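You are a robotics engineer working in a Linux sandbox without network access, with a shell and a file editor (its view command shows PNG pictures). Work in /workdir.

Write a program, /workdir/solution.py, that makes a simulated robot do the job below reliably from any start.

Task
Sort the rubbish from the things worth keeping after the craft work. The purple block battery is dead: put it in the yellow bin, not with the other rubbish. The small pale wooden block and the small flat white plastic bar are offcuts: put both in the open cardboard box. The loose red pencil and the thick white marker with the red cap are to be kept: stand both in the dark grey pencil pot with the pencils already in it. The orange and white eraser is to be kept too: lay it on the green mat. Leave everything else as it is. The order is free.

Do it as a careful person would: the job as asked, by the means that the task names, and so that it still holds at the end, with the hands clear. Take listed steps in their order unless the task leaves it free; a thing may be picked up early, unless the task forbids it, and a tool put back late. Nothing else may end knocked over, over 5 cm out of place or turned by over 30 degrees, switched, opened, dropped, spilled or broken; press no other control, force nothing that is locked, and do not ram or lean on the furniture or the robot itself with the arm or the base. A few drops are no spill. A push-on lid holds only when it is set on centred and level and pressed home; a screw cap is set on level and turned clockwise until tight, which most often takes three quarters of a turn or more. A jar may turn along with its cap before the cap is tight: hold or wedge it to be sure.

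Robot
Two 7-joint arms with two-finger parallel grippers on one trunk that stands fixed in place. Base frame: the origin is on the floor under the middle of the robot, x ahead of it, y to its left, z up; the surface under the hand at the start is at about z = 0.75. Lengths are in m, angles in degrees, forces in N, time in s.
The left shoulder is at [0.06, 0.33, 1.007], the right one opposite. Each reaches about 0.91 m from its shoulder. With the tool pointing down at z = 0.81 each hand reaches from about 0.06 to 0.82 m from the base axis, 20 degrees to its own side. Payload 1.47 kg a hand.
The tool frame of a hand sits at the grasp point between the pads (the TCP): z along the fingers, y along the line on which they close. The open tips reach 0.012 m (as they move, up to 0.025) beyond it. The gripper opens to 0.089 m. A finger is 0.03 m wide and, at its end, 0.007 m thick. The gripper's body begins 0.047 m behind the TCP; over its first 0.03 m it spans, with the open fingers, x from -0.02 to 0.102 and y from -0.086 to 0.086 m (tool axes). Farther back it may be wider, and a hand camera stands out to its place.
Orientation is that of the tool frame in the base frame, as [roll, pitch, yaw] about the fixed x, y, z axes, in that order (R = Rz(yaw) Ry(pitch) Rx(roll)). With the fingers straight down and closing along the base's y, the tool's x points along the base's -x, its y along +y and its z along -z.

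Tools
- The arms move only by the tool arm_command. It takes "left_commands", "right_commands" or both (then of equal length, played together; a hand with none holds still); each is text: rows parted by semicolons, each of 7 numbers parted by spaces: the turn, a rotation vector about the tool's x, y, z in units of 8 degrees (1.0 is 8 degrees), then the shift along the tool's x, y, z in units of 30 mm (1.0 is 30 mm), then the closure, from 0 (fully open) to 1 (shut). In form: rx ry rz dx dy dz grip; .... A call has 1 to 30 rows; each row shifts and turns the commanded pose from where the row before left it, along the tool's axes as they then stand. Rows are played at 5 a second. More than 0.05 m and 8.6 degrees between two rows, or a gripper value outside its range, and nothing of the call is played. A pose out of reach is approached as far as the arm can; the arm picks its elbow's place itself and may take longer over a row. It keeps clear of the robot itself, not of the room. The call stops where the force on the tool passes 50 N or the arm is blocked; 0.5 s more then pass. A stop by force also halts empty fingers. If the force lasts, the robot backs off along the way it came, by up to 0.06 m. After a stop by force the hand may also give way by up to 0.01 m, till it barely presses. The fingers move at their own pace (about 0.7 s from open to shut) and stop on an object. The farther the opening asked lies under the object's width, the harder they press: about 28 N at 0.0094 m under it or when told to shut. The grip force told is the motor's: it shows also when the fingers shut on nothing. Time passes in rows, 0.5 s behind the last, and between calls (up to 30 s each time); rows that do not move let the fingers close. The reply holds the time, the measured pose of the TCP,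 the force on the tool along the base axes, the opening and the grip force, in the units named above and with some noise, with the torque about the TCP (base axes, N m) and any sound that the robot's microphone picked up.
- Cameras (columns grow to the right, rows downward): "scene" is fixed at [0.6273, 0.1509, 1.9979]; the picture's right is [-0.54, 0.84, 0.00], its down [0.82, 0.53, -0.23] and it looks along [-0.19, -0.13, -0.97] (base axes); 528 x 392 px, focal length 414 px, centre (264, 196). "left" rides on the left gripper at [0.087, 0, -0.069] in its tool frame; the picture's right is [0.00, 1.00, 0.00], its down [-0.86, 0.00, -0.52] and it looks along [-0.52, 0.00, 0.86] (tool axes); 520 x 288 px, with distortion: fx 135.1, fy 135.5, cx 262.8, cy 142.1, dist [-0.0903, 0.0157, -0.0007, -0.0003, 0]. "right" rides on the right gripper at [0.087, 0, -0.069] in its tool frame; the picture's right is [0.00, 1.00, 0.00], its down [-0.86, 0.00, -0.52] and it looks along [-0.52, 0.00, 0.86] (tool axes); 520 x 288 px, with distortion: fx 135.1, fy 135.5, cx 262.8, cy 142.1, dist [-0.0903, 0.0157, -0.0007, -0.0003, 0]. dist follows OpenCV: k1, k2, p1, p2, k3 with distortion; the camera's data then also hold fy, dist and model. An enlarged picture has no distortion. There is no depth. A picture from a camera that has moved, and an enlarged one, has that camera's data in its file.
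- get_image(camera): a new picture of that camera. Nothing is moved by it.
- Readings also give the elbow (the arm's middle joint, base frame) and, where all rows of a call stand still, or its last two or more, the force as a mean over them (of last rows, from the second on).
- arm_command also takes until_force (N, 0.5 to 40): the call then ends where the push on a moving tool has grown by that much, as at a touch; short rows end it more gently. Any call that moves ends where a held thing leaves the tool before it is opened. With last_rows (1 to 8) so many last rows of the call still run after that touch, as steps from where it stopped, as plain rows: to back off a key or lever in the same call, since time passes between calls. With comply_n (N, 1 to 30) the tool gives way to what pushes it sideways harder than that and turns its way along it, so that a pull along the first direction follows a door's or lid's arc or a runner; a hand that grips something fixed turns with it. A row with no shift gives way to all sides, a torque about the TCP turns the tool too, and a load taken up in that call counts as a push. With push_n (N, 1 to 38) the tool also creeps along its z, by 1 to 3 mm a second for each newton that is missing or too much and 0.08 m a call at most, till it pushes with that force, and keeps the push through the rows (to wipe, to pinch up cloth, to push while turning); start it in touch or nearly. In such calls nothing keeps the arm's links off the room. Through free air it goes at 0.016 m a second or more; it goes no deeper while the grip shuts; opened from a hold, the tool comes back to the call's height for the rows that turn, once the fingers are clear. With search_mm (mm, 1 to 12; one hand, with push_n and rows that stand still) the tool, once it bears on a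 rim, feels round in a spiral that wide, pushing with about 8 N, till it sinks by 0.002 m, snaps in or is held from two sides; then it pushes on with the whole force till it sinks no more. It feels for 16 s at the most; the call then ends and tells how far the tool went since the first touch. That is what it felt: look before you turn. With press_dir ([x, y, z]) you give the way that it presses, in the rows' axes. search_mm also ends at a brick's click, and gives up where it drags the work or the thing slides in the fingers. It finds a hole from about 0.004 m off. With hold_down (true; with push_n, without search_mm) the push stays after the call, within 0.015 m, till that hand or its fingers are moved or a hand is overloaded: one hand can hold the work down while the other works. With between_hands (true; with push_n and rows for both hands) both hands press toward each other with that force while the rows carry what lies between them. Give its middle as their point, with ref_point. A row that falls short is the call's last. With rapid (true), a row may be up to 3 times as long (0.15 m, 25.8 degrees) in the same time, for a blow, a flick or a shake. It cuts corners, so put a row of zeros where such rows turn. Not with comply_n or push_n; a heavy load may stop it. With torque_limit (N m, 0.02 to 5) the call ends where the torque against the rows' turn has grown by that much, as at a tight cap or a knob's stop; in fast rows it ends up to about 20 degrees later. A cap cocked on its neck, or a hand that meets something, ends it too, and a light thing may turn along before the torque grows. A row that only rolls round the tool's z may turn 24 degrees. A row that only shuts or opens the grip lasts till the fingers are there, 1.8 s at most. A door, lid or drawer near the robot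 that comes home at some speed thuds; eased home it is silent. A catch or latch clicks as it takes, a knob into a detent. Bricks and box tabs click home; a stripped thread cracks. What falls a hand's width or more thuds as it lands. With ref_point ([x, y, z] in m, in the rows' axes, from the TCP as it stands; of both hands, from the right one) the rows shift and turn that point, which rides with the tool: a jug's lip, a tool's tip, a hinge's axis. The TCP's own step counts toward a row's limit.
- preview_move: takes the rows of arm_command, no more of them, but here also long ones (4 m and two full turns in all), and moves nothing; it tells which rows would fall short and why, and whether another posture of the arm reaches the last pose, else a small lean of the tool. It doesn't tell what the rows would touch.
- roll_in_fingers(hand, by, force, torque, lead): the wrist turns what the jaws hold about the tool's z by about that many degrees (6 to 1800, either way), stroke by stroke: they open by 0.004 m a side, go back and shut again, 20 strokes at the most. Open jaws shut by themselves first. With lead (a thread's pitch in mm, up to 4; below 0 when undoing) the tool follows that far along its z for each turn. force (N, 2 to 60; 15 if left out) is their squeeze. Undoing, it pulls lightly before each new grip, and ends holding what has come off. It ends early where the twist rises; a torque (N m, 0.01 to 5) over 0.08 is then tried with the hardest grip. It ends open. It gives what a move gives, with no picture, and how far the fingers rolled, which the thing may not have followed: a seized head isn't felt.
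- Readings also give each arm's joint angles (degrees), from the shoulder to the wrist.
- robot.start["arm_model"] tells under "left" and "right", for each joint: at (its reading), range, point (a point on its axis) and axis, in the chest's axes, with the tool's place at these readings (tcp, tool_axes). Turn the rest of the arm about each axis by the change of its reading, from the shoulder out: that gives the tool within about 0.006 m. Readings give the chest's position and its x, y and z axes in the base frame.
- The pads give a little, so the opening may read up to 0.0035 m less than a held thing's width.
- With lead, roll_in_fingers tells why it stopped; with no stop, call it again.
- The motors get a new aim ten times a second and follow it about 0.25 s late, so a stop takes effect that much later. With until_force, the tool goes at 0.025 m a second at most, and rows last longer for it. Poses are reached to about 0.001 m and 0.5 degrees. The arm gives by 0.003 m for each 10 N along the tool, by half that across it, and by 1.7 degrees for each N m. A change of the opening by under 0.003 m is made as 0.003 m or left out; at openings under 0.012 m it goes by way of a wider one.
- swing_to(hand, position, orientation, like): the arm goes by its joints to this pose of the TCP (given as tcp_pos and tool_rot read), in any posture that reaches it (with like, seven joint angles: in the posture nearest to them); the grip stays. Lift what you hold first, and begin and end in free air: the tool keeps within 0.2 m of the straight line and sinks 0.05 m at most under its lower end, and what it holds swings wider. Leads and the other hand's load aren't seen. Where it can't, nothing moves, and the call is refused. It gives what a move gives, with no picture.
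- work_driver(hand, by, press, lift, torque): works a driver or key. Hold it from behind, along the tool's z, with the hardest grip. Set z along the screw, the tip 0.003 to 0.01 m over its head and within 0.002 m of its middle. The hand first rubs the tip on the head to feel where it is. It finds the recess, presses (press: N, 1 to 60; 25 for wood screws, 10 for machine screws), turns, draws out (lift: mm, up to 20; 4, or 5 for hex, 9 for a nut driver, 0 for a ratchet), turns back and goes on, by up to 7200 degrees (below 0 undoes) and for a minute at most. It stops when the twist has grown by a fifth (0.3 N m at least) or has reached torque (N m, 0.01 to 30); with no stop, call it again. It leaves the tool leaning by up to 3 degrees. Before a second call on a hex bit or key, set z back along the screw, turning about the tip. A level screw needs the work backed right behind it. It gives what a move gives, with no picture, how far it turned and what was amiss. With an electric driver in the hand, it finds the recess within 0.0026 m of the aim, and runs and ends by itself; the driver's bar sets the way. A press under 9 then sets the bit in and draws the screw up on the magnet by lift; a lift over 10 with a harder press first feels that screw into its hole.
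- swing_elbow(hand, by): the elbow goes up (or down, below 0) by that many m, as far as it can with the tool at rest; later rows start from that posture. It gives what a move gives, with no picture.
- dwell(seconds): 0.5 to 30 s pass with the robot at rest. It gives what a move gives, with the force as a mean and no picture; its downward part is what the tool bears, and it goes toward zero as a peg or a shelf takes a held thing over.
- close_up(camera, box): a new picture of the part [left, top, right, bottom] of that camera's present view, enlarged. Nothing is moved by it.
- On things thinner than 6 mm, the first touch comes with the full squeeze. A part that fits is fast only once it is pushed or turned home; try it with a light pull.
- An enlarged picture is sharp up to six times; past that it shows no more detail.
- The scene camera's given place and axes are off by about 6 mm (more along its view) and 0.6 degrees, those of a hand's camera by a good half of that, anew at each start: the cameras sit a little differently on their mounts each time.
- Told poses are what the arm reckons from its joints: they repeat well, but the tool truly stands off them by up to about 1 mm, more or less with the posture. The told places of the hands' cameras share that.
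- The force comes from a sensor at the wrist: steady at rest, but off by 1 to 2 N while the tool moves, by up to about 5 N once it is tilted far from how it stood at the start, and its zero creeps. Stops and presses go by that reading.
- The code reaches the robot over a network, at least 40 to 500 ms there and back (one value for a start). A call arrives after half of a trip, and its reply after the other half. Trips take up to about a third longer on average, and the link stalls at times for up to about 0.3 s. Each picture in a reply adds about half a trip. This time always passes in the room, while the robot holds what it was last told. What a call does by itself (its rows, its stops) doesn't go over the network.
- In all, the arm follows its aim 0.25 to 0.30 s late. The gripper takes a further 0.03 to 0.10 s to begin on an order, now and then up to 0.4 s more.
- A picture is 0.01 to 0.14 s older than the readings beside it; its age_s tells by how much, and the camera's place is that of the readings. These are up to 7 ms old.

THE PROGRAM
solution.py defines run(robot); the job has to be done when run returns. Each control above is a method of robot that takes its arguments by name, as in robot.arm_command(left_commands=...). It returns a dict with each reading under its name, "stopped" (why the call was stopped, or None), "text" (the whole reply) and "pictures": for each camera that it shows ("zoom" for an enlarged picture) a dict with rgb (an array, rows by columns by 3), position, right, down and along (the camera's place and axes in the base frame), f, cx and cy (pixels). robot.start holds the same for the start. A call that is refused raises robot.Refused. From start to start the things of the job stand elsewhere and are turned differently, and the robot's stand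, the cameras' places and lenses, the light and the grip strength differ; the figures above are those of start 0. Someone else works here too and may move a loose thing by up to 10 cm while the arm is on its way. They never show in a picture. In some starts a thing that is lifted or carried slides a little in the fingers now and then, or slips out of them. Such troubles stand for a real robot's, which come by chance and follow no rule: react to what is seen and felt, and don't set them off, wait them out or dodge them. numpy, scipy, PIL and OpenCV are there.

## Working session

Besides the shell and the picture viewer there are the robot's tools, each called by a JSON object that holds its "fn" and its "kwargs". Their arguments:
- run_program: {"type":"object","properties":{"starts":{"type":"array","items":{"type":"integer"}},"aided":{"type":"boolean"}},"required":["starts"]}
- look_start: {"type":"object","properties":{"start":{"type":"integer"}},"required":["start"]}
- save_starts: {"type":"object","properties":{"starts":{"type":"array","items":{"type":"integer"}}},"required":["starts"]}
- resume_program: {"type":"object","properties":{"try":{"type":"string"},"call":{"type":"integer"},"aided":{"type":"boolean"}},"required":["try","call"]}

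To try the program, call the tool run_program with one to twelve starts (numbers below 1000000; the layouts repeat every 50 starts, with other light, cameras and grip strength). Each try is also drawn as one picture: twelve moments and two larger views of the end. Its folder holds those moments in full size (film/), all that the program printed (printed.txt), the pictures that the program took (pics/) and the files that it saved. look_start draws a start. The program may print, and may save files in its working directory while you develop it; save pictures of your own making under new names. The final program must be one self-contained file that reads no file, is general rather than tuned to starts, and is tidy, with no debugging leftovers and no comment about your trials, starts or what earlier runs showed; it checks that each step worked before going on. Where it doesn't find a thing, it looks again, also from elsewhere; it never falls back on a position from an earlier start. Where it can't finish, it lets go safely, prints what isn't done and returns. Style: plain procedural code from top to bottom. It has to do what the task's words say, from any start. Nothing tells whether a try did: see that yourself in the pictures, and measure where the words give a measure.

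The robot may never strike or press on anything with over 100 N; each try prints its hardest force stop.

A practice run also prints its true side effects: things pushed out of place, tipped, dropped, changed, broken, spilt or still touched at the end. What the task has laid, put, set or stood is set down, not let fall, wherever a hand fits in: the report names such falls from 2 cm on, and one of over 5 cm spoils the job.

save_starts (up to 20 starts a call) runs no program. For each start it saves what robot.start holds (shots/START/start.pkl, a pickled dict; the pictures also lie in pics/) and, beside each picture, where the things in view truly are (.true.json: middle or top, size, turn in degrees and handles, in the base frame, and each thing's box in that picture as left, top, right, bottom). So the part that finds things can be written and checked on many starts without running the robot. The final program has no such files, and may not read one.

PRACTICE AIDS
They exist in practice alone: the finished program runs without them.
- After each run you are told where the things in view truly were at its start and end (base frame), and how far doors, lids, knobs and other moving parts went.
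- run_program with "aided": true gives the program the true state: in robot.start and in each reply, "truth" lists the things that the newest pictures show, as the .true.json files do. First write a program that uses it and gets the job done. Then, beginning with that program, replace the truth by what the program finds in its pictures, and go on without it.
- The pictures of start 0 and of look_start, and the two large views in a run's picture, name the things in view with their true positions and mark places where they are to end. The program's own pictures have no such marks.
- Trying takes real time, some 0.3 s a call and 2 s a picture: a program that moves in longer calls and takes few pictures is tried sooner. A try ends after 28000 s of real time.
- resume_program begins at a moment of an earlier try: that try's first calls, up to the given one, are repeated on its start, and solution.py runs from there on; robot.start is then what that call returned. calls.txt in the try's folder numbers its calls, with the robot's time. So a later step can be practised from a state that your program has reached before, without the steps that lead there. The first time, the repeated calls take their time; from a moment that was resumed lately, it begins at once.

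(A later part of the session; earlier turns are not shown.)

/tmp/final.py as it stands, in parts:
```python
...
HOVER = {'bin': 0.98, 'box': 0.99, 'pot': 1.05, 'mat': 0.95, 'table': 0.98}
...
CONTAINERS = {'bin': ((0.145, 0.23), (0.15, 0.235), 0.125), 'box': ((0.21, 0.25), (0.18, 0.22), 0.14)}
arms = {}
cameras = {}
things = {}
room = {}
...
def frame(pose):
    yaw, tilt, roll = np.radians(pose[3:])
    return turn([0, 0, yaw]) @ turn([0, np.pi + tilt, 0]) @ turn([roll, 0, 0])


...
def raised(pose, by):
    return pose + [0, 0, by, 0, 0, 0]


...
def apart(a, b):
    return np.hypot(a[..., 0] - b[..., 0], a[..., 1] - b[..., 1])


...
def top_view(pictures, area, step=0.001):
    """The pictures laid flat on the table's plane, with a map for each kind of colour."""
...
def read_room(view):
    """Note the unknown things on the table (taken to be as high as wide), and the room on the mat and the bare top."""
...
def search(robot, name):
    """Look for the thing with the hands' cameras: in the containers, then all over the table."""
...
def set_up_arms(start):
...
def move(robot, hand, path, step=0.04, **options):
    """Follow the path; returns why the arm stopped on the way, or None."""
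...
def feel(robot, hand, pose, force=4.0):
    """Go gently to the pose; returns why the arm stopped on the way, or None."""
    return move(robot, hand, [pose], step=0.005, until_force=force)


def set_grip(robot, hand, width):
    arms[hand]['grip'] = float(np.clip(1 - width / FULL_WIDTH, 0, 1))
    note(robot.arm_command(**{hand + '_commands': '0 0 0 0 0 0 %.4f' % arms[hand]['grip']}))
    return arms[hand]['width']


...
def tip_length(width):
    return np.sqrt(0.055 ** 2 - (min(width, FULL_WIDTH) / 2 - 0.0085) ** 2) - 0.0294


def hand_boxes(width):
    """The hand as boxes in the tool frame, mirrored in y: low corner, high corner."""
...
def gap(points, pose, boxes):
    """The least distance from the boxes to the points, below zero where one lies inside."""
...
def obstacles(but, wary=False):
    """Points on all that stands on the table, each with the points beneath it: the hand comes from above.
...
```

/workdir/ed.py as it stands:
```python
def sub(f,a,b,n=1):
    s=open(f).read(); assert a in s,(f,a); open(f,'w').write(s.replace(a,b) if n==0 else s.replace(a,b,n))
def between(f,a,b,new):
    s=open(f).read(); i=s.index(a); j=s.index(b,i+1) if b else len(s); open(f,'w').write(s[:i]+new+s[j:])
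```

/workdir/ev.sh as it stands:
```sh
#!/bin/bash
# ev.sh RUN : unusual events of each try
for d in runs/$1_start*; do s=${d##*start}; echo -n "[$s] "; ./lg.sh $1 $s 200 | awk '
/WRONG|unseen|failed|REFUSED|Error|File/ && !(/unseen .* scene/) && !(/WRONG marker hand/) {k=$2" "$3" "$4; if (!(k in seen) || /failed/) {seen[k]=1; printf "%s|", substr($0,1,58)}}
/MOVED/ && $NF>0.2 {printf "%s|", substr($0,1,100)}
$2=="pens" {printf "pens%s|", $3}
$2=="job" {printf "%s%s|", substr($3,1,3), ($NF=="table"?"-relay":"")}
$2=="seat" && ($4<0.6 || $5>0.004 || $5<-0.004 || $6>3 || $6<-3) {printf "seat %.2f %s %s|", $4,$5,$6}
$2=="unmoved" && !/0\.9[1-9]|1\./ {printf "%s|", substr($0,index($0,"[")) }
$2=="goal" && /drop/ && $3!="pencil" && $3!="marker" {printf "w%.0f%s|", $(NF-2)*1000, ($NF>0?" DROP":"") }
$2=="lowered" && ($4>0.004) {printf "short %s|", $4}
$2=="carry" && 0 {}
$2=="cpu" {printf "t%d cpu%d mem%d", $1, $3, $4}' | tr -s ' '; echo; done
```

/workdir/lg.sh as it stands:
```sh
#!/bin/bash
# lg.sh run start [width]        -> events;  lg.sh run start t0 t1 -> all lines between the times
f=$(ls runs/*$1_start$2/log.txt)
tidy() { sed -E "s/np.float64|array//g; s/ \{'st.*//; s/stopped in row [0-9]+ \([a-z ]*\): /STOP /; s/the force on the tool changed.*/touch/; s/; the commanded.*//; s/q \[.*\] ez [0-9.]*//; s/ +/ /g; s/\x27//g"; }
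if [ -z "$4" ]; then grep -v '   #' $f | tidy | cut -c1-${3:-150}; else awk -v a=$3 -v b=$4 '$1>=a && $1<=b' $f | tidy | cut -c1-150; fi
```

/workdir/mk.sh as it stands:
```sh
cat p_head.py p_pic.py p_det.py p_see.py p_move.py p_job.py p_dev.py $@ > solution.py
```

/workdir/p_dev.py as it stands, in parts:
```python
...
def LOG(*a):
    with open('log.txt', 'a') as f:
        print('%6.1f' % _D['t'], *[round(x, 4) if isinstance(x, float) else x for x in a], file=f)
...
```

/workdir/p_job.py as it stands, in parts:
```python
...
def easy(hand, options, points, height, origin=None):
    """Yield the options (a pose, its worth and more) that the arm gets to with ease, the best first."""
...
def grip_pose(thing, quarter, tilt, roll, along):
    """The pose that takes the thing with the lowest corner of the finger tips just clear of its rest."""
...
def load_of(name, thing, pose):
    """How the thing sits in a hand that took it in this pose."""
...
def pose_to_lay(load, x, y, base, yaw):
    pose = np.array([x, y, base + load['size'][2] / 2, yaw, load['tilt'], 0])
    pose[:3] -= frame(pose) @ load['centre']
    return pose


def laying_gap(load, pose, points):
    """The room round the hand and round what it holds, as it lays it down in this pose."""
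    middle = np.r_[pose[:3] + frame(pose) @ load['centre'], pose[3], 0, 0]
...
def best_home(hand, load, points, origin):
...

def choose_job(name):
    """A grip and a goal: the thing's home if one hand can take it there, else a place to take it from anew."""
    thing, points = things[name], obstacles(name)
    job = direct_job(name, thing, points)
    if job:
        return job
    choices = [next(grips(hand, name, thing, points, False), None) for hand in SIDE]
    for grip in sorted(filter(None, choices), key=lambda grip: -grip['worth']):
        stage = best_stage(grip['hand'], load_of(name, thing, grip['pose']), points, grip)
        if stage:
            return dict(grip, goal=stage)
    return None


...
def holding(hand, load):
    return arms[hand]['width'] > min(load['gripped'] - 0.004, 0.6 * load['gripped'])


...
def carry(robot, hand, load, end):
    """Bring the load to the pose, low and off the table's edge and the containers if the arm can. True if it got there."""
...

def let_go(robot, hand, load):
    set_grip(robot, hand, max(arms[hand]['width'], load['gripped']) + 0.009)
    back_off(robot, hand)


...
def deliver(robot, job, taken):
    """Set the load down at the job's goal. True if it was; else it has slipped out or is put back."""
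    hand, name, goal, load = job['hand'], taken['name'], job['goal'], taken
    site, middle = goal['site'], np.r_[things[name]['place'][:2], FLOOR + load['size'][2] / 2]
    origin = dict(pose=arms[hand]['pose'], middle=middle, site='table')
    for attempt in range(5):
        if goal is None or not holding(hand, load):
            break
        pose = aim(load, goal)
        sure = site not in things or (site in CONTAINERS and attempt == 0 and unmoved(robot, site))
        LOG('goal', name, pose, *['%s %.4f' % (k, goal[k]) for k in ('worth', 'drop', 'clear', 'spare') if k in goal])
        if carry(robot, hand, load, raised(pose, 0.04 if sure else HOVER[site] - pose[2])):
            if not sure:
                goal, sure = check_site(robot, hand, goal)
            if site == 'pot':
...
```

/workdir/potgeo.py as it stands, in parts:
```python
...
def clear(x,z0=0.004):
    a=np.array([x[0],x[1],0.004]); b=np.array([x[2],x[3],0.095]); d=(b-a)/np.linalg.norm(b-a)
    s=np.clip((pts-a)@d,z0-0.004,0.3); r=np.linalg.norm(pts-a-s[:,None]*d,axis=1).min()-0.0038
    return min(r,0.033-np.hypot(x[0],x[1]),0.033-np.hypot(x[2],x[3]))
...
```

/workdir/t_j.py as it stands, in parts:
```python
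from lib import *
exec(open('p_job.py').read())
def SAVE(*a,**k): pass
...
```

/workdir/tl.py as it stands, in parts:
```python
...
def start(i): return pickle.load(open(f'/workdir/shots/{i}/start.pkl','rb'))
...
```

```bash
cd /workdir; ./lg.sh 033 100 200 214 | grep -v "# err\|# spot"; echo; ./lg.sh 033 100 394 403 | grep -v "# err\|# spot"; echo; ./lg.sh 033 100 470 478 | grep -v "# err\|# spot"; echo;  ./lg.sh 033 119 416 428 | grep -v "# err\|# spot"; grep -l "deliver failed" runs/0{19,20,21,22,23,24,30,31,32,33}*/log.txt | while read f; do echo -n "${f:5:12} "; grep "deliver failed" $f | awk '{printf "%s ",$4}'; echo; done
```

```text
 201.3 #94 l [0.6501 0.2348 0.7918] w 0.0384 F [0.5, 0.1, 0.1] 
 203.0 #95 l [0.6488 0.2339 0.7767] w 0.0384 F [0.4, -0.1, 1.0] STOP touch
 204.2 #96 l [0.6486 0.2339 0.779 ] w 0.0384 F [0.6, 0.0, 0.0] 
 205.2 #97 l [0.6487 0.2339 0.7789] w 0.0204 F [0.5, 0.1, 0.0] 
 206.3 #98 l [0.6491 0.2342 0.7776] w 0.0204 F [0.4, 0.2, 0.3] STOP touch
 207.5 #99 l [0.649 0.2341 0.7787] w 0.0204 F [0.5, 0.1, -0.1] 
 208.6 #100 l [0.649 0.2341 0.7787] w 0.016 F [0.4, 0.2, 0.0] 
 208.6 grip bar dz -0.0009 width 0.016
 208.6 unmoved box [0. 0.98 0.9 0.78]
 208.6 goal bar [ 0.392 0.486 0.7787 181. 0.1 0. ] worth 0.0270 drop 0.0000
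 208.6 carry 18 [0.06 0.14 0.19 0.19 0.17 0.13]
 212.5 #102 l [0.4752 0.4439 0.9387] w 0.0 F [0.2, 0.1, 0.1] STOP the held thing left the tool
 212.5 MOVED acrylic bar [0.65, 0.25, 0.756] -91.0 -> [0.454, 0.475, 0.758] 73.0 180 hand 0.18
 212.5 deliver failed bar 0.0
 213.5 #103 l [0.4753 0.4439 0.9386] w 0.0248 F [0.3, 0.1, 0.2] 

 395.9 #190 l [ 0.4806 -0.0579 0.7897] w 0.04 F [0.9, -0.1, 0.1] 
 397.6 #191 l [ 0.4807 -0.0572 0.7758] w 0.04 F [0.5, 0.0, 0.8] STOP touch
 398.8 #192 l [ 0.4807 -0.0572 0.7779] w 0.04 F [0.6, 0.0, 0.0] 
 400.0 #193 l [ 0.4807 -0.0572 0.7779] w 0.02 F [0.6, 0.1, 0.2] 
 400.0 grip marker dz -0.0001 width 0.02
 400.0 goal marker [ 0.5343 0.1015 0.891 42. -34.9 0. ] worth 0.0012 drop 0.0000 clear 0.0069
 400.0 carry 26 [0.07 0.19 0.25 0.28 0.31 0.33 0.34 0.34 0.33]
 402.6 #194 l [ 0.4804 -0.0571 0.8922] w 0.0 F [0.5, -0.1, -0.1] STOP the held thing left the tool
 402.6 deliver failed marker 0.0

 471.3 #223 l [ 0.4786 -0.058 0.7757] w 0.04 F [1.3, 0.0, 0.8] STOP touch
 472.6 #224 l [ 0.4783 -0.0579 0.7777] w 0.04 F [1.0, 0.0, -0.3] 
 473.8 #225 l [ 0.4784 -0.0579 0.7777] w 0.02 F [1.0, 0.0, -0.2] 
 473.8 grip marker dz -0.0003 width 0.02
 473.8 goal marker [ 0.5299 0.1097 0.9046 18. -35. 0. ] worth -0.0016 drop 0.0140 clear 0.0048
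 473.8 carry 29 [0.07 0.19 0.25 0.28 0.31 0.34 0.34 0.34 0.34 0.34]
 477.2 #226 l [ 0.4785 -0.0568 0.9529] w 0.0 F [0.8, -0.3, 0.3] STOP the held thing left the tool
 477.2 MOVED marker pen [0.516, -0.114, 0.759] 123.0 -> [0.514, -0.093, 0.758] 125.0 36 hand 0.20
 477.2 deliver failed marker 0.0

 416.3 #189 l [ 0.3479 -0.1002 0.8382] w 0.04 F [0.8, -1.0, 0.6] 
 419.3 #190 l [ 0.3482 -0.1001 0.7896] w 0.04 F [0.8, -1.2, 0.5] 
 421.0 #191 l [ 0.3478 -0.101 0.7765] w 0.04 F [0.7, -1.2, 1.1] STOP touch
 422.3 #192 l [ 0.3479 -0.1008 0.7784] w 0.04 F [0.7, -0.8, 0.5] 
 423.6 #193 l [ 0.3479 -0.1008 0.7784] w 0.0205 F [0.7, -0.8, 0.5] 
 423.6 # truth marker pen [0.415, -0.099, 0.759] 180.0 -> [0.415, -0.1, 0.759] -179.0 0 hand 0.07
 423.6 grip marker dz 0.0004 width 0.0205
 423.6 goal marker [ 0.5165 0.0901 0.8982 108. -35. 0. ] worth -0.0007 drop 0.0070 clear 0.0048
 423.6 carry 22 [0.07 0.13 0.19 0.24 0.29 0.34 0.34 0.3 ]
 427.5 #194 l [ 0.3733 -0.0536 0.9017] w 0.0 F [0.5, -1.0, 0.4] STOP the held thing left the tool
 427.5 MOVED marker pen [0.415, -0.1, 0.759] -179.0 -> [0.407, -0.084, 0.759] 171.0 0 hand 0.15
 427.5 deliver failed marker 0.0
019_start4/l eraser 
020_start10/ eraser pencil 
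020_start15/ bar 
020_start21/ bar 
022_start28/ pencil 
022_start32/ bar pencil 
023_start55/ bar eraser 
023_start56/ marker 
031_start86/ eraser 
032_start105 bar marker marker 
033_start100 bar marker marker 
033_start119 marker 
```

{"fn": "run_program", "kwargs": {"starts": [102,108,114,120,126,132], "aided": true}}

```text
start 102: the program ran to its end; ended at 572 s after 305 calls; force stops 0; side effects: none; picture: runs/034_start102/film.png
truly, at the start (base frame, m): block battery middle [0.458, -0.097, 0.774], turned 95.0 degrees; used battery bin middle [0.328, -0.382, 0.812], turned -175.0 degrees; beech block middle [0.403, -0.192, 0.754], turned -133.0 degrees; open cardboard box middle [0.385, 0.469, 0.82], turned -174.0 degrees; acrylic bar middle [0.65, 0.25, 0.755], turned -90.0 degrees; eraser middle [0.289, -0.05, 0.756], turned -113.0 degrees; craft mat middle [0.816, 0.05, 0.751], turned -90.0 degrees; blunt pencil middle [0.336, 0.097, 0.753], turned 133.0 degrees; pencil pot middle [0.53, 0.1, 0.797], turned -90.0 degrees; marker pen middle [0.51, -0.16, 0.759], turned 22.0 degrees; pencil middle [0.518, 0.117, 0.831], turned 153.0 degrees; pencil middle [0.526, 0.082, 0.828], turned -76.0 degrees; pencil middle [0.517, 0.097, 0.82], turned -132.0 degrees; pencil middle [0.535, 0.115, 0.825], turned 107.0 degrees; pencil middle [0.545, 0.088, 0.83], turned -13.0 degrees; pencil middle [0.55, 0.102, 0.83], turned 38.0 degrees
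truly, at the end (base frame, m): block battery middle [0.35, -0.383, 0.778], turned 95.0 degrees; used battery bin middle [0.328, -0.382, 0.813], turned -175.0 degrees; beech block middle [0.389, 0.438, 0.76], turned -84.0 degrees; open cardboard box middle [0.385, 0.469, 0.82], turned -174.0 degrees; acrylic bar middle [0.378, 0.505, 0.758], turned -83.0 degrees; eraser middle [0.66, 0.278, 0.759], turned -90.0 degrees; craft mat middle [0.816, 0.05, 0.751], turned -90.0 degrees; blunt pencil middle [0.534, 0.084, 0.823], turned 113.0 degrees; pencil pot middle [0.531, 0.101, 0.797], turned -90.0 degrees; marker pen middle [0.547, 0.114, 0.822], turned 173.0 degrees
truly, parts that move: shavings drawer slides from 0 (shut) to 48 (open) mm: -0 at the start, -0 to -0 on the way, -0 at the end; glue gun trigger slides from 0 (shut) to 10 (open) mm: -0 at the start, -0 to -0 on the way, -0 at the end

start 108: the program ran to its end; ended at 531 s after 302 calls; force stops 0; side effects: none; picture: runs/034_start108/film.png
truly, at the start (base frame, m): block battery middle [0.396, 0.123, 0.774], turned -163.0 degrees; used battery bin middle [0.365, -0.429, 0.812], turned -179.0 degrees; beech block middle [0.49, -0.003, 0.754], turned -171.0 degrees; open cardboard box middle [0.381, 0.4, 0.82], turned 157.0 degrees; acrylic bar middle [0.65, 0.25, 0.755], turned -90.0 degrees; eraser middle [0.345, 0.065, 0.756], turned 22.0 degrees; craft mat middle [0.816, 0.05, 0.751], turned -90.0 degrees; blunt pencil middle [0.368, -0.014, 0.753], turned 30.0 degrees; pencil pot middle [0.53, 0.1, 0.797], turned -90.0 degrees; marker pen middle [0.383, -0.164, 0.759], turned 0.0 degrees; pencil middle [0.526, 0.082, 0.828], turned -76.0 degrees; pencil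 middle [0.545, 0.088, 0.83], turned -13.0 degrees; pencil middle [0.517, 0.097, 0.82], turned -132.0 degrees; pencil middle [0.518, 0.117, 0.831], turned 153.0 degrees; pencil middle [0.55, 0.102, 0.83], turned 38.0 degrees; pencil middle [0.535, 0.115, 0.825], turned 107.0 degrees
truly, at the end (base frame, m): block battery middle [0.388, -0.429, 0.778], turned 90.0 degrees; used battery bin middle [0.365, -0.429, 0.812], turned -179.0 degrees; beech block middle [0.395, 0.431, 0.76], turned -112.0 degrees; open cardboard box middle [0.381, 0.4, 0.82], turned 157.0 degrees; acrylic bar middle [0.366, 0.36, 0.758], turned 68.0 degrees; eraser middle [0.649, 0.291, 0.759], turned 0.0 degrees; craft mat middle [0.816, 0.05, 0.751], turned -90.0 degrees; blunt pencil middle [0.505, 0.109, 0.823], turned -17.0 degrees; pencil pot middle [0.53, 0.1, 0.797], turned -90.0 degrees; marker pen middle [0.547, 0.115, 0.821], turned 53.0 degrees
truly, parts that move: shavings drawer slides from 0 (shut) to 48 (open) mm: -0 at the start, -0 to -0 on the way, -0 at the end; glue gun trigger slides from 0 (shut) to 10 (open) mm: -0 at the start, -0 to -0 on the way, -0 at the end; tester button slides from 0 (shut) to 2 (open) mm: -0 at the start, -0 to -0 on the way, -0 at the end

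start 114: the program ran to its end; ended at 492 s after 277 calls; force stops 0; side effects: none; picture: runs/034_start114/film.png
truly, at the start (base frame, m): block battery middle [0.432, -0.092, 0.774], turned -109.0 degrees; used battery bin middle [0.372, -0.429, 0.812], turned 174.0 degrees; beech block middle [0.403, 0.127, 0.754], turned 155.0 degrees; open cardboard box middle [0.394, 0.337, 0.82], turned -163.0 degrees; acrylic bar middle [0.65, 0.25, 0.755], turned -90.0 degrees; eraser middle [0.4, -0.209, 0.756], turned -77.0 degrees; craft mat middle [0.816, 0.05, 0.751], turned -90.0 degrees; blunt pencil middle [0.348, -0.022, 0.753], turned 171.0 degrees; pencil pot middle [0.53, 0.1, 0.797], turned -90.0 degrees; marker pen middle [0.558, -0.085, 0.759], turned 103.0 degrees; pencil middle [0.518, 0.117, 0.831], turned 153.0 degrees; pencil middle [0.535, 0.115, 0.825], turned 107.0 degrees; pencil middle [0.517, 0.097, 0.82], turned -132.0 degrees; pencil middle [0.526, 0.082, 0.828], turned -76.0 degrees; pencil middle [0.55, 0.102, 0.83], turned 38.0 degrees; pencil middle [0.545, 0.088, 0.83], turned -13.0 degrees
truly, at the end (base frame, m): block battery middle [0.392, -0.429, 0.778], turned 173.0 degrees; used battery bin middle [0.372, -0.429, 0.812], turned 174.0 degrees; beech block middle [0.411, 0.317, 0.76], turned -103.0 degrees; open cardboard box middle [0.394, 0.337, 0.82], turned -163.0 degrees; acrylic bar middle [0.385, 0.371, 0.758], turned -73.0 degrees; eraser middle [0.661, -0.012, 0.759], turned -90.0 degrees; craft mat middle [0.816, 0.05, 0.751], turned -90.0 degrees; blunt pencil middle [0.508, 0.109, 0.823], turned -128.0 degrees; pencil pot middle [0.53, 0.1, 0.797], turned -90.0 degrees; marker pen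 middle [0.546, 0.115, 0.821], turned 52.0 degrees
truly, parts that move: shavings drawer slides from 0 (shut) to 48 (open) mm: -0 at the start, -0 to -0 on the way, -0 at the end; glue gun trigger slides from 0 (shut) to 10 (open) mm: -0 at the start, -0 to -0 on the way, -0 at the end; tester button slides from 0 (shut) to 2 (open) mm: -0 at the start, -0 to -0 on the way, -0 at the end; spare switch button slides from 0 (shut) to 2 (open) mm: -0 at the start, -0 to -0 on the way, -0 at the end

start 120: the program ran to its end; ended at 595 s after 306 calls; force stops 0; side effects: none; picture: runs/034_start120/film.png
truly, at the start (base frame, m): block battery middle [0.414, 0.019, 0.774], turned -7.0 degrees; used battery bin middle [0.355, -0.417, 0.812], turned -180.0 degrees; beech block middle [0.238, 0.069, 0.754], turned 56.0 degrees; open cardboard box middle [0.313, 0.556, 0.82], turned 166.0 degrees; acrylic bar middle [0.6, 0.3, 0.755], turned -90.0 degrees; eraser middle [0.44, -0.088, 0.756], turned -91.0 degrees; craft mat middle [0.766, 0.1, 0.751], turned -90.0 degrees; blunt pencil middle [0.328, -0.006, 0.753], turned 72.0 degrees; pencil pot middle [0.48, 0.15, 0.797], turned -90.0 degrees; marker pen middle [0.506, -0.057, 0.759], turned -82.0 degrees; pencil middle [0.468, 0.167, 0.831], turned 153.0 degrees; pencil middle [0.476, 0.132, 0.828], turned -76.0 degrees; pencil middle [0.467, 0.147, 0.82], turned -132.0 degrees; pencil middle [0.485, 0.165, 0.825], turned 107.0 degrees; pencil middle [0.495, 0.138, 0.83], turned -13.0 degrees; pencil middle [0.5, 0.152, 0.83], turned 38.0 degrees
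truly, at the end (base frame, m): block battery middle [0.374, -0.419, 0.778], turned 1.0 degrees; used battery bin middle [0.355, -0.417, 0.812], turned -180.0 degrees; beech block middle [0.322, 0.594, 0.76], turned 76.0 degrees; open cardboard box middle [0.313, 0.556, 0.82], turned 166.0 degrees; acrylic bar middle [0.303, 0.519, 0.758], turned 76.0 degrees; eraser middle [0.613, 0.329, 0.759], turned -44.0 degrees; craft mat middle [0.766, 0.1, 0.751], turned -90.0 degrees; blunt pencil middle [0.456, 0.159, 0.823], turned -175.0 degrees; pencil pot middle [0.481, 0.151, 0.797], turned -90.0 degrees; marker pen middle [0.497, 0.166, 0.822], turned 110.0 degrees
truly, parts that move: shavings drawer slides from 0 (shut) to 48 (open) mm: -0 at the start, -0 to -0 on the way, -0 at the end; glue gun trigger slides from 0 (shut) to 10 (open) mm: -0 at the start, -0 to -0 on the way, -0 at the end; spare switch button slides from 0 (shut) to 2 (open) mm: -0 at the start, -0 to -0 on the way, -0 at the end

start 126: the program ran to its end; ended at 600 s after 289 calls; force stops 0; side effects: acrylic bar was let fall 3 cm into its place; picture: runs/034_start126/film.png
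truly, at the start (base frame, m): block battery middle [0.435, 0.025, 0.774], turned -100.0 degrees; used battery bin middle [0.304, -0.522, 0.812], turned 103.0 degrees; beech block middle [0.443, -0.072, 0.754], turned 92.0 degrees; open cardboard box middle [0.371, 0.508, 0.82], turned 179.0 degrees; acrylic bar middle [0.6, 0.25, 0.755], turned -90.0 degrees; eraser middle [0.312, -0.119, 0.756], turned 163.0 degrees; craft mat middle [0.766, 0.05, 0.751], turned -90.0 degrees; blunt pencil middle [0.259, 0.142, 0.753], turned -111.0 degrees; pencil pot middle [0.48, 0.1, 0.797], turned -90.0 degrees; marker pen middle [0.475, -0.161, 0.759], turned -24.0 degrees; pencil middle [0.468, 0.117, 0.831], turned 153.0 degrees; pencil middle [0.485, 0.115, 0.825], turned 107.0 degrees; pencil middle [0.476, 0.082, 0.828], turned -76.0 degrees; pencil middle [0.467, 0.097, 0.82], turned -132.0 degrees; pencil middle [0.5, 0.102, 0.83], turned 38.0 degrees; pencil middle [0.495, 0.088, 0.83], turned -13.0 degrees
truly, at the end (base frame, m): block battery middle [0.314, -0.548, 0.778], turned 103.0 degrees; used battery bin middle [0.304, -0.522, 0.812], turned 103.0 degrees; beech block middle [0.371, 0.466, 0.76], turned -90.0 degrees; open cardboard box middle [0.371, 0.508, 0.82], turned 179.0 degrees; acrylic bar middle [0.351, 0.546, 0.758], turned -85.0 degrees; eraser middle [0.601, 0.28, 0.759], turned 180.0 degrees; craft mat middle [0.766, 0.05, 0.751], turned -90.0 degrees; blunt pencil middle [0.487, 0.079, 0.823], turned 78.0 degrees; pencil pot middle [0.482, 0.104, 0.797], turned -94.0 degrees; marker pen middle [0.499, 0.117, 0.821], turned 56.0 degrees
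truly, parts that move: shavings drawer slides from 0 (shut) to 48 (open) mm: -0 at the start, -0 to -0 on the way, -0 at the end; glue gun trigger slides from 0 (shut) to 10 (open) mm: -0 at the start, -0 to -0 on the way, -0 at the end; tester button slides from 0 (shut) to 2 (open) mm: -0 at the start, -0 to -0 on the way, -0 at the end

start 132: the program ran to its end; ended at 742 s after 329 calls; force stops 0; side effects: none; picture: runs/034_start132/film.png
truly, at the start (base frame, m): block battery middle [0.338, -0.129, 0.774], turned -118.0 degrees; used battery bin middle [0.325, -0.524, 0.812], turned 66.0 degrees; beech block middle [0.261, -0.06, 0.754], turned 54.0 degrees; open cardboard box middle [0.315, 0.41, 0.82], turned 80.0 degrees; acrylic bar middle [0.6, 0.2, 0.755], turned -90.0 degrees; eraser middle [0.379, -0.238, 0.756], turned 108.0 degrees; craft mat middle [0.766, 0.0, 0.751], turned -90.0 degrees; blunt pencil middle [0.271, 0.071, 0.753], turned -18.0 degrees; pencil pot middle [0.48, 0.05, 0.797], turned -90.0 degrees; marker pen middle [0.516, -0.203, 0.759], turned 78.0 degrees; pencil middle [0.468, 0.067, 0.831], turned 153.0 degrees; pencil middle [0.485, 0.065, 0.825], turned 107.0 degrees; pencil middle [0.476, 0.032, 0.828], turned -76.0 degrees; pencil middle [0.467, 0.047, 0.82], turned -132.0 degrees; pencil middle [0.5, 0.052, 0.83], turned 38.0 degrees; pencil middle [0.495, 0.038, 0.83], turned -13.0 degrees
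truly, at the end (base frame, m): block battery middle [0.335, -0.505, 0.778], turned -115.0 degrees; used battery bin middle [0.325, -0.524, 0.812], turned 66.0 degrees; beech block middle [0.261, 0.418, 0.76], turned 170.0 degrees; open cardboard box middle [0.315, 0.411, 0.82], turned 80.0 degrees; acrylic bar middle [0.349, 0.403, 0.758], turned 155.0 degrees; eraser middle [0.6, -0.06, 0.759], turned 135.0 degrees; craft mat middle [0.766, 0.0, 0.751], turned -90.0 degrees; blunt pencil middle [0.456, 0.06, 0.823], turned -87.0 degrees; pencil pot middle [0.48, 0.05, 0.797], turned -90.0 degrees; marker pen middle [0.495, 0.066, 0.822], turned -142.0 degrees
truly, parts that move: shavings drawer slides from 0 (shut) to 48 (open) mm: -0 at the start, -0 to -0 on the way, -0 at the end; glue gun trigger slides from 0 (shut) to 10 (open) mm: -0 at the start, -0 to -0 on the way, -0 at the end
```

```bash
cd /workdir; ./ev.sh 034
```

```text
[102] pens6|bat|[0. 0.89 0.88]|w30|bar|w26|short 0.0055|blo|w21|era|mar-relay|mar|pens7|pen-relay|pen|pens8|t571 cpu156 mem308
[108] pens6|bat|w30|bar|w27|blo|w25|era|mar-relay|mar|pens7|pen-relay|pen|pens7|t525 cpu149 mem317
[114] pens6|bat|w30|bar|w27|blo|w17|era|mar-relay|mar|pens7|pen|pens7|t486 cpu258 mem314
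[120] pens6|bat|w30|bar|[0. 0.9 0.86]|w27|blo|w23|era|mar-relay|mar|pens8|pen-relay|pen| 548.8 WRONG pot hand 0.19 [-1.4 2.7 0. ]|pens8|t585 cpu155 mem317
[126] pens6|bat|w18|bar|w25| 212.2 deliver failed bar 0.0|blo|w27|short 0.0087|era|mar-relay|mar|pens7|pen|pens8|t597 cpu162 mem310
[132] pens6|bat|w29|bar|[0. 0.81]|w22|blo|w28| 332.5 WRONG block hand 1.00 [-3.2 0.3 -0.6]|era|mar-relay| 436.6 take failed marker [ 0.0006 0.0002 0.0025 -0.0068 -|mar-relay|mar|pens7|pen-relay|pen|pens7| 727.5 WRONG bar scene 0.72 [-8.2 3.4 -0.4]|t727 cpu184 mem322
```

```bash
cd /workdir; ./lg.sh 034 126 203 214 | grep -v "# err\|# spot"; echo; ./lg.sh 034 126 255 275 | grep -v "# err\|# spot" | tail -12; echo; ./lg.sh 034 132 426 437 | grep -v "# err\|# spot"
```

```text
 203.1 #99 l [0.5983 0.2348 0.7788] w 0.0203 F [0.1, 0.1, 0.0] 
 204.4 #100 l [0.599 0.2351 0.7784] w 0.0203 F [0.2, 0.1, 0.5] STOP touch
 205.8 #101 l [0.5988 0.2347 0.7793] w 0.0203 F [0.3, 0.0, 0.0] 
 206.9 #102 l [0.5988 0.2347 0.7793] w 0.0161 F [0.1, 0.1, 0.2] 
 206.9 grip bar dz -0.0003 width 0.0161
 206.9 unmoved box [0. 0.92 0.86]
 206.9 goal bar [ 0.3708 0.5285 0.7793 90. 0. 0. ] worth 0.0252 drop 0.0000
 206.9 carry 14 [0.06 0.09 0.17 0.19 0.1 ]
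 212.2 #104 l [0.3702 0.5289 0.8192] w 0.0 F [0.3, 0.0, 0.1] STOP the held thing left the tool
 212.2 # truth acrylic bar [0.599, 0.25, 0.756] -91.0 -> [0.351, 0.546, 0.758] -85.0 180 hand 0.07
 212.2 deliver failed bar 0.0
 213.5 #105 l [0.3703 0.529 0.8193] w 0.0248 F [0.1, 0.1, 0.1] 

 255.9 #125 l [0.0802 0.7399 1.0494] w 0.0889 F [0.2, 0.0, 0.1] 
 255.9 job block left [ 0.4424 -0.0865 0.7766 90.5153 0. 0. ] (0, 0, 0) 0.04 box

 426.6 #180 r [ 0.5132 -0.2058 0.8364] w 0.0399 F [-0.1, 0.4, -0.4] 
 426.6 MOVED marker pen [0.516, -0.203, 0.759] 78.0 -> [0.443, -0.154, 0.759] 87.0 162 hand 0.12
 430.0 #181 r [ 0.5139 -0.2057 0.7886] w 0.0399 F [0.0, 0.1, -0.3] 
 431.8 #182 r [ 0.5132 -0.2058 0.7771] w 0.0399 F [-0.7, 0.6, 0.9] STOP touch
 433.4 #183 r [ 0.5145 -0.2057 0.7791] w 0.0399 F [0.2, 0.6, -0.1] 
 435.0 #184 r [ 0.5144 -0.2057 0.7791] w 0.0 F [0.1, 0.4, -0.2] 
 435.0 grip marker dz 0.0025 width 0.0
 436.6 #185 r [ 0.5145 -0.2057 0.7791] w 0.0399 F [0.1, 0.6, -0.1] 
 436.6 take failed marker [ 0.0006 0.0002 0.0025 -0.0068 -0.1 0.1 ]
```

```bash
cd /workdir; cat > t_creep.py <<'E'
import glob,re,numpy as np
num=r'-?\d+\.?\d*'
for name,full in (('bar','acrylic bar'),('block','beech block')):
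  out=[]
  for f in sorted(glob.glob('runs/0[23]*/log.txt')):
    run=f.split('/')[1].replace('_start','/')
    if run[:3] in ('025','026','027','028'): continue
    L=open(f).read().splitlines(); z=None; on=False; s=None
    for l in L:
        m=re.search(r'#\d+ [lr] \[\s*(%s)\s+(%s)\s+(%s)'%(num,num,num),l)
        if m: z=float(m.group(3))
        if 'grip %s '%name in l and s is None: on=True; z0=z; dz=float(l.split()[4]); s=[]
        if on and full in l and '->' in l:
            v=[float(x) for x in re.findall(num,l.split('->')[1])]
            s.append((z-v[2],v[4]))
        if on and ('lowered' in l or 'failed' in l):
            base=0.7555 if name=='bar' else 0.7545
            if s: out.append('%s %.1f/%.1f/%d%s'%(run[1:],dz*1e3,(s[0][0]-(z0-base))*1e3,s[0][1],'!' if 'failed' in l else ''))
            on=False
  print(name,' | '.join(out))
E
python t_creep.py
```

```text
bar 20/10 -0.7/-0.2/1 | 20/14 -0.4/-0.6/0 | 20/15 -1.1/-0.1/0 | 20/21 -0.2/106.0/180! | 20/27 -0.7/0.5/0 | 20/9 -0.1/-0.3/0 | 21/33 0.1/0.2/1 | 21/39 -0.3/-0.5/0 | 22/28 0.0/-0.7/0 | 22/29 0.6/0.1/0 | 22/30 0.3/-0.7/0 | 22/31 -0.2/2.7/4 | 22/32 -0.5/30.5/180! | 22/34 0.4/-0.3/1 | 23/35 -2.6/-0.0/0 | 23/36 -0.4/0.2/1 | 23/37 -0.1/0.0/0 | 23/38 -0.7/-0.6/2 | 23/55 -0.8/165.4/178! | 23/56 -0.4/0.2/0 | 24/58 0.5/-0.3/0 | 24/61 -0.3/-0.2/0 | 24/63 -0.4/0.2/0 | 24/66 -0.2/-0.3/0 | 24/68 0.0/0.9/2 | 24/72 -0.4/-0.0/1 | 30/51 -0.3/-0.0/1 | 30/52 0.0/-0.2/0 | 30/53 -0.3/0.1/0 | 30/54 0.2/0.1/1 | 30/66 -0.1/0.3/0 | 30/73 -0.8/-0.5/2 | 31/74 -0.5/0.1/0 | 31/77 0.3/0.1/1 | 31/80 -0.2/-0.6/0 | 31/83 0.3/-0.2/0 | 31/86 -0.6/0.2/0 | 31/89 0.4/-0.4/1 | 32/105 -0.1/2.7/4 | 32/111 -0.8/0.2/0 | 32/117 -0.1/-0.6/0 | 32/122 -0.2/-0.2/1 | 32/128 -0.4/0.1/0 | 32/134 1.5/-1.3/0 | 33/100 -0.9/157.5/180! | 33/105 -0.1/0.1/0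 | 33/107 -1.1/0.4/1 | 33/113 0.0/0.7/1 | 33/119 -0.1/-0.5/0 | 33/134 1.6/-0.7/1 | 34/102 1.1/2.7/5 | 34/108 0.5/-0.9/0 | 34/114 -0.5/-0.5/0 | 34/120 -0.6/0.2/1 | 34/126 -0.3/37.4/180! | 34/132 -0.3/0.3/0
block 20/10 -0.9/0.1/0 | 20/14 -1.0/-0.4/6 | 20/15 -1.2/0.5/0 | 20/21 -0.3/1.8/3 | 20/27 -0.5/1.5/3 | 20/9 0.0/0.2/0 | 21/33 -0.1/-0.2/1 | 21/39 -0.4/0.2/0 | 22/28 0.2/-0.5/1 | 22/29 0.5/-0.8/0 | 22/30 0.4/1.1/3 | 22/31 -0.6/1.6/3 | 22/32 -0.1/3.4/0 | 22/34 -1.6/0.5/2 | 23/35 -1.7/0.3/0 | 23/36 -0.3/-0.6/0 | 23/37 -0.4/-0.4/0 | 23/38 -1.2/-0.5/0 | 23/55 -0.9/0.9/0 | 23/56 -0.5/0.3/0 | 24/58 0.3/-0.6/0 | 24/61 -0.4/-0.5/0 | 24/63 -0.4/0.5/0 | 24/66 -0.5/-0.4/0 | 24/68 -0.5/-0.0/7 | 24/72 -0.5/-0.0/0 | 30/51 -0.5/2.5/3 | 30/52 -0.4/-0.6/0 | 30/53 -0.5/0.2/7 | 30/54 -0.3/-0.4/5 | 30/66 -0.2/-0.3/1 | 30/73 -1.0/0.5/0 | 31/74 -0.9/0.3/0 | 31/77 0.5/0.2/1 | 31/80 -0.7/0.5/0 | 31/83 0.0/1.4/3 | 31/86 -0.7/1.8/3 | 31/89 0.3/-0.2/0 | 32/105 -0.1/-0.1/0 | 32/111 -0.6/0.7/0 | 32/117 0.0/-0.7/1 | 32/122 -0.4/-0.4/0 | 32/128 -0.2/-0.7/0 | 32/134 0.4/-0.1/2 | 33/100 -0.7/1.2/2 | 33/105 -0.1/-0.3/0 | 33/107 -1.3/0.2/1 | 33/113 0.1/-0.3/0 | 33/119 -0.2/3.6/5 | 33/134 0.3/-0.1/3 | 34/102 0.8/0.6/0 | 34/108 0.6/-0.4/2 | 34/114 -1.2/-0.2/6 | 34/120 -0.7/0.3/1 | 34/126 -0.2/2.9/5 | 34/132 -0.2/-0.5/1
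```

```bash
cd /workdir; cp p_job.py bak/p_job_c4.py; python - <<'E'
from ed import *
f='p_job.py'
sub(f,"""    pose[:3] -= frame(pose) @ load['centre']
    return pose


def laying_gap""","""    pose[:3] -= frame(pose) @ load['centre']
    pose[2] = max(pose[2], base + tip_length(load['width']))
    return pose


def laying_gap""",1)
sub(f,'''def choose_job(name):''','''def best_rest(hand, load, points):
    """A flat thing to lay the load across, and the pose that then has the fingers low beside it, round the load's end."""
    options = []
    for rest in (things[name] for name in ('block', 'eraser') if things.get(name, {}).get('site') in ('table', 'mat')):
        for yaw in rest['place'][2] + np.array([90, 270]):
            lying = dict(size=load['size'], place=np.r_[rest['place'][:2], yaw], base=rest['base'] + rest['size'][2])
            laid = pose_to_lay(load, *rest['place'][:2], lying['base'], yaw)
            pose = raised(grip_pose(lying, 0, 0, 0, -0.019 - rest['size'][1] / 2)[0], -0.007)
            if (gap(points, pose, hand_boxes(load['width'] + 0.008)) > 0.002
                    and laying_gap(load, laid, points[points[:, 2] > lying['base'] + 0.001]) > 0.01):
                options.append(dict(pose=pose, lying=lying, worth=-0.02 * apart(pose, arms[hand]['pose'])))
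    return next(easy(hand, options, points, HOVER['table'], arms[hand]), None)


def choose_job(name):''',1)
sub(f,'''def let_go(robot, hand, load):''','''def take_deeper(robot, hand, load):
    """The very tips of the fingers hold a thin thing poorly: rest it on another and grip it anew. Returns the load."""
    rest = best_rest(hand, load, obstacles(load['name']))
    LOG('rest', rest and rest['pose'])
    if rest is None:
        return load
    arm, lying, pose = arms[hand], rest['lying'], rest['pose']
    laid = pose_to_lay(load, *lying['place'][:2], lying['base'], pose[3])
    if not (carry(robot, hand, load, raised(laid, 0.03)) and feel(robot, hand, raised(laid, -0.005), force=3)
            and holding(hand, load) and abs(arm['pose'][2] - laid[2]) < 0.004):
        LOG('rest failed', arm['pose'][2] - laid[2], arm['width'])
        return load
    pose = raised(pose, arm['pose'][2] - laid[2])
    set_grip(robot, hand, load['width'] + 0.008)
    move(robot, hand, [raised(arm['pose'], 0.002), raised(pose, 0.009), pose], step=0.005, until_force=3)
    set_grip(robot, hand, 0)
    LOG('regrip', arm['pose'][2] - rest['pose'][2], arm['pose'][2] - pose[2], arm['width'])
    return dict(load, **load_of(load['name'], lying, arm['pose']))


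def let_go(robot, hand, load):''',1)
sub(f,'''    for attempt in range(5):
        if goal is None''','''    if site in CONTAINERS and load['size'][2] < 0.006 and load['width'] < 0.02 and not room['daring']:
        load = take_deeper(robot, hand, load)
        goal = best_home(hand, load, obstacles(name), arms[hand])
    for attempt in range(5):
        if goal is None''',1)
E
cat > t_rest.py <<'E'
from t_j import *
import time
for f in sorted(glob.glob('runs/0[23][0-4]*/pics.pkl')):
    run,s=f.split('/')[1].split('_start'); s=int(s)
    if s>=40 and run<'030': continue
    P=pickle.load(open(f,'rb')); e=[x for x in P if x['kind']=='survey'][1]; nxt=[x for x in P if x['t']>e['t']][0]
    cameras.update(e['cameras']); things.clear(); things.update(nxt['things'])
    set_up_arms(pickle.load(open('shots/%d/start.pkl'%(s%50),'rb')))
    room.update(jams=[],misses=[],daring=0,edge=e['T']['pencil pot']['centre'][0]-0.27,pictures=e['pic'])
    read_room(top_view(e['pic'],(0.14,0.82,-0.62,0.58)))
    if 'bar' not in things or things['bar']['site']=='box': continue
    job=choose_job('bar'); hand=job['hand']; arms[hand].update(pose=job['pose'],joints=job['joints'])
    load=load_of('bar',things['bar'],job['pose']); pts=obstacles('bar')
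    r=best_rest(hand,load,pts)
    if r is None: print(s,'NONE',job['way'],end=' | '); continue
    l2=load_of('bar',r['lying'],r['pose']); g=best_home(hand,l2,pts,r)
    print(s,'%.2f'%apart(r['pose'],job['pose']),'%.0f'%(r['pose'][3]-job['pose'][3]), g and 'w%.0f d%.0f %.0f'%(g['worth']*1e3,g['drop']*1e3,g['pose'][3]-r['pose'][3]), '' if job['way'][1:3]==(0,0) else job['way'],end=' | ',flush=True)
E
time python t_rest.py
```

```text
10 0.39 121 w24 d0 54  | 14 0.29 -26 w24 d0 45  | 15 0.46 183 w24 d0 -106  | 21 0.36 123 w24 d0 79  | 27 0.42 93 w23 d0 51  | 9 0.39 44 w24 d0 134  | 33 0.40 15 w24 d0 71  | 39 0.33 -16 w23 d0 55  | 28 0.40 98 w23 d0 46  | 29 0.44 58 w24 d0 81  | 30 NONE (0, 0, 0, np.float64(-0.015)) | 31 0.43 60 w24 d0 79  | 32 0.41 54 w21 d0 177  | 34 0.40 129 w24 d0 10  | 35 0.36 117 w23 d0 65  | 36 NONE (0, 0, 0, np.float64(-0.015)) | 37 0.32 -48 w24 d0 138  | 38 0.42 51 w24 d0 108  | 51 0.32 -28 w23 d0 69  | 52 0.44 69 w23 d0 -34  | 53 0.42 57 w23 d0 -31  | 54 0.50 53 w23 d0 -16  | 66 0.52 -36 w23 d0 111  | 73 0.45 -11 w23 d0 67  | 74 0.36 87 w23 d0 -68  | 77 0.41 95 w23 d0 49  | 80 NONE (0, 0, 0, np.float64(-0.015)) | 83 0.40 15 w24 d0 71  | 86 NONE (0, 0, 0, np.float64(-0.015)) | 89 0.33 -14 w23 d0 52  | 105 0.42 -3 w24 d0 15  | 111 0.39 9 w24 d0 103  | 117 0.37 -38 w24 d0 129  | 122 0.34 85 w24 d0 18  | 128 0.40 98 w24 d0 45  | 134 0.41 130 w24 d0 9  | 100 0.34 91 w24 d0 31  | 105 0.42 -3 w24 d0 105  | 107 0.33 -4 w24 d0 62  | 113 0.43 94 w23 d0 -48  | 119 0.47 -21 w23 d0 35  | 134 0.41 130 w24 d0 9  | 102 0.45 68 w23 d0 -32  | 108 0.35 22 w23 d0 -14  | 114 0.29 -26 w24 d0 43  | 120 0.41 55 w24 d0 111  | 126 0.33 91 w24 d0 89  | 132 0.41 54 w21 d0 176  | 
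real	4m34.286s
user	4m30.140s
sys	0m3.047s
```

```bash
cd /workdir; sh mk.sh; python fin.py /tmp/final.py; sed -i 's/^\$2=="carry" && 0 {}/$2=="regrip" {printf "regrip %s %s %s|", $3,$4,$5}\n$2=="rest" \&\& $3=="None" {printf "norest|"}/' ev.sh
```

```text
unused in top_view {'values'}
1692 lines, longest 125
```

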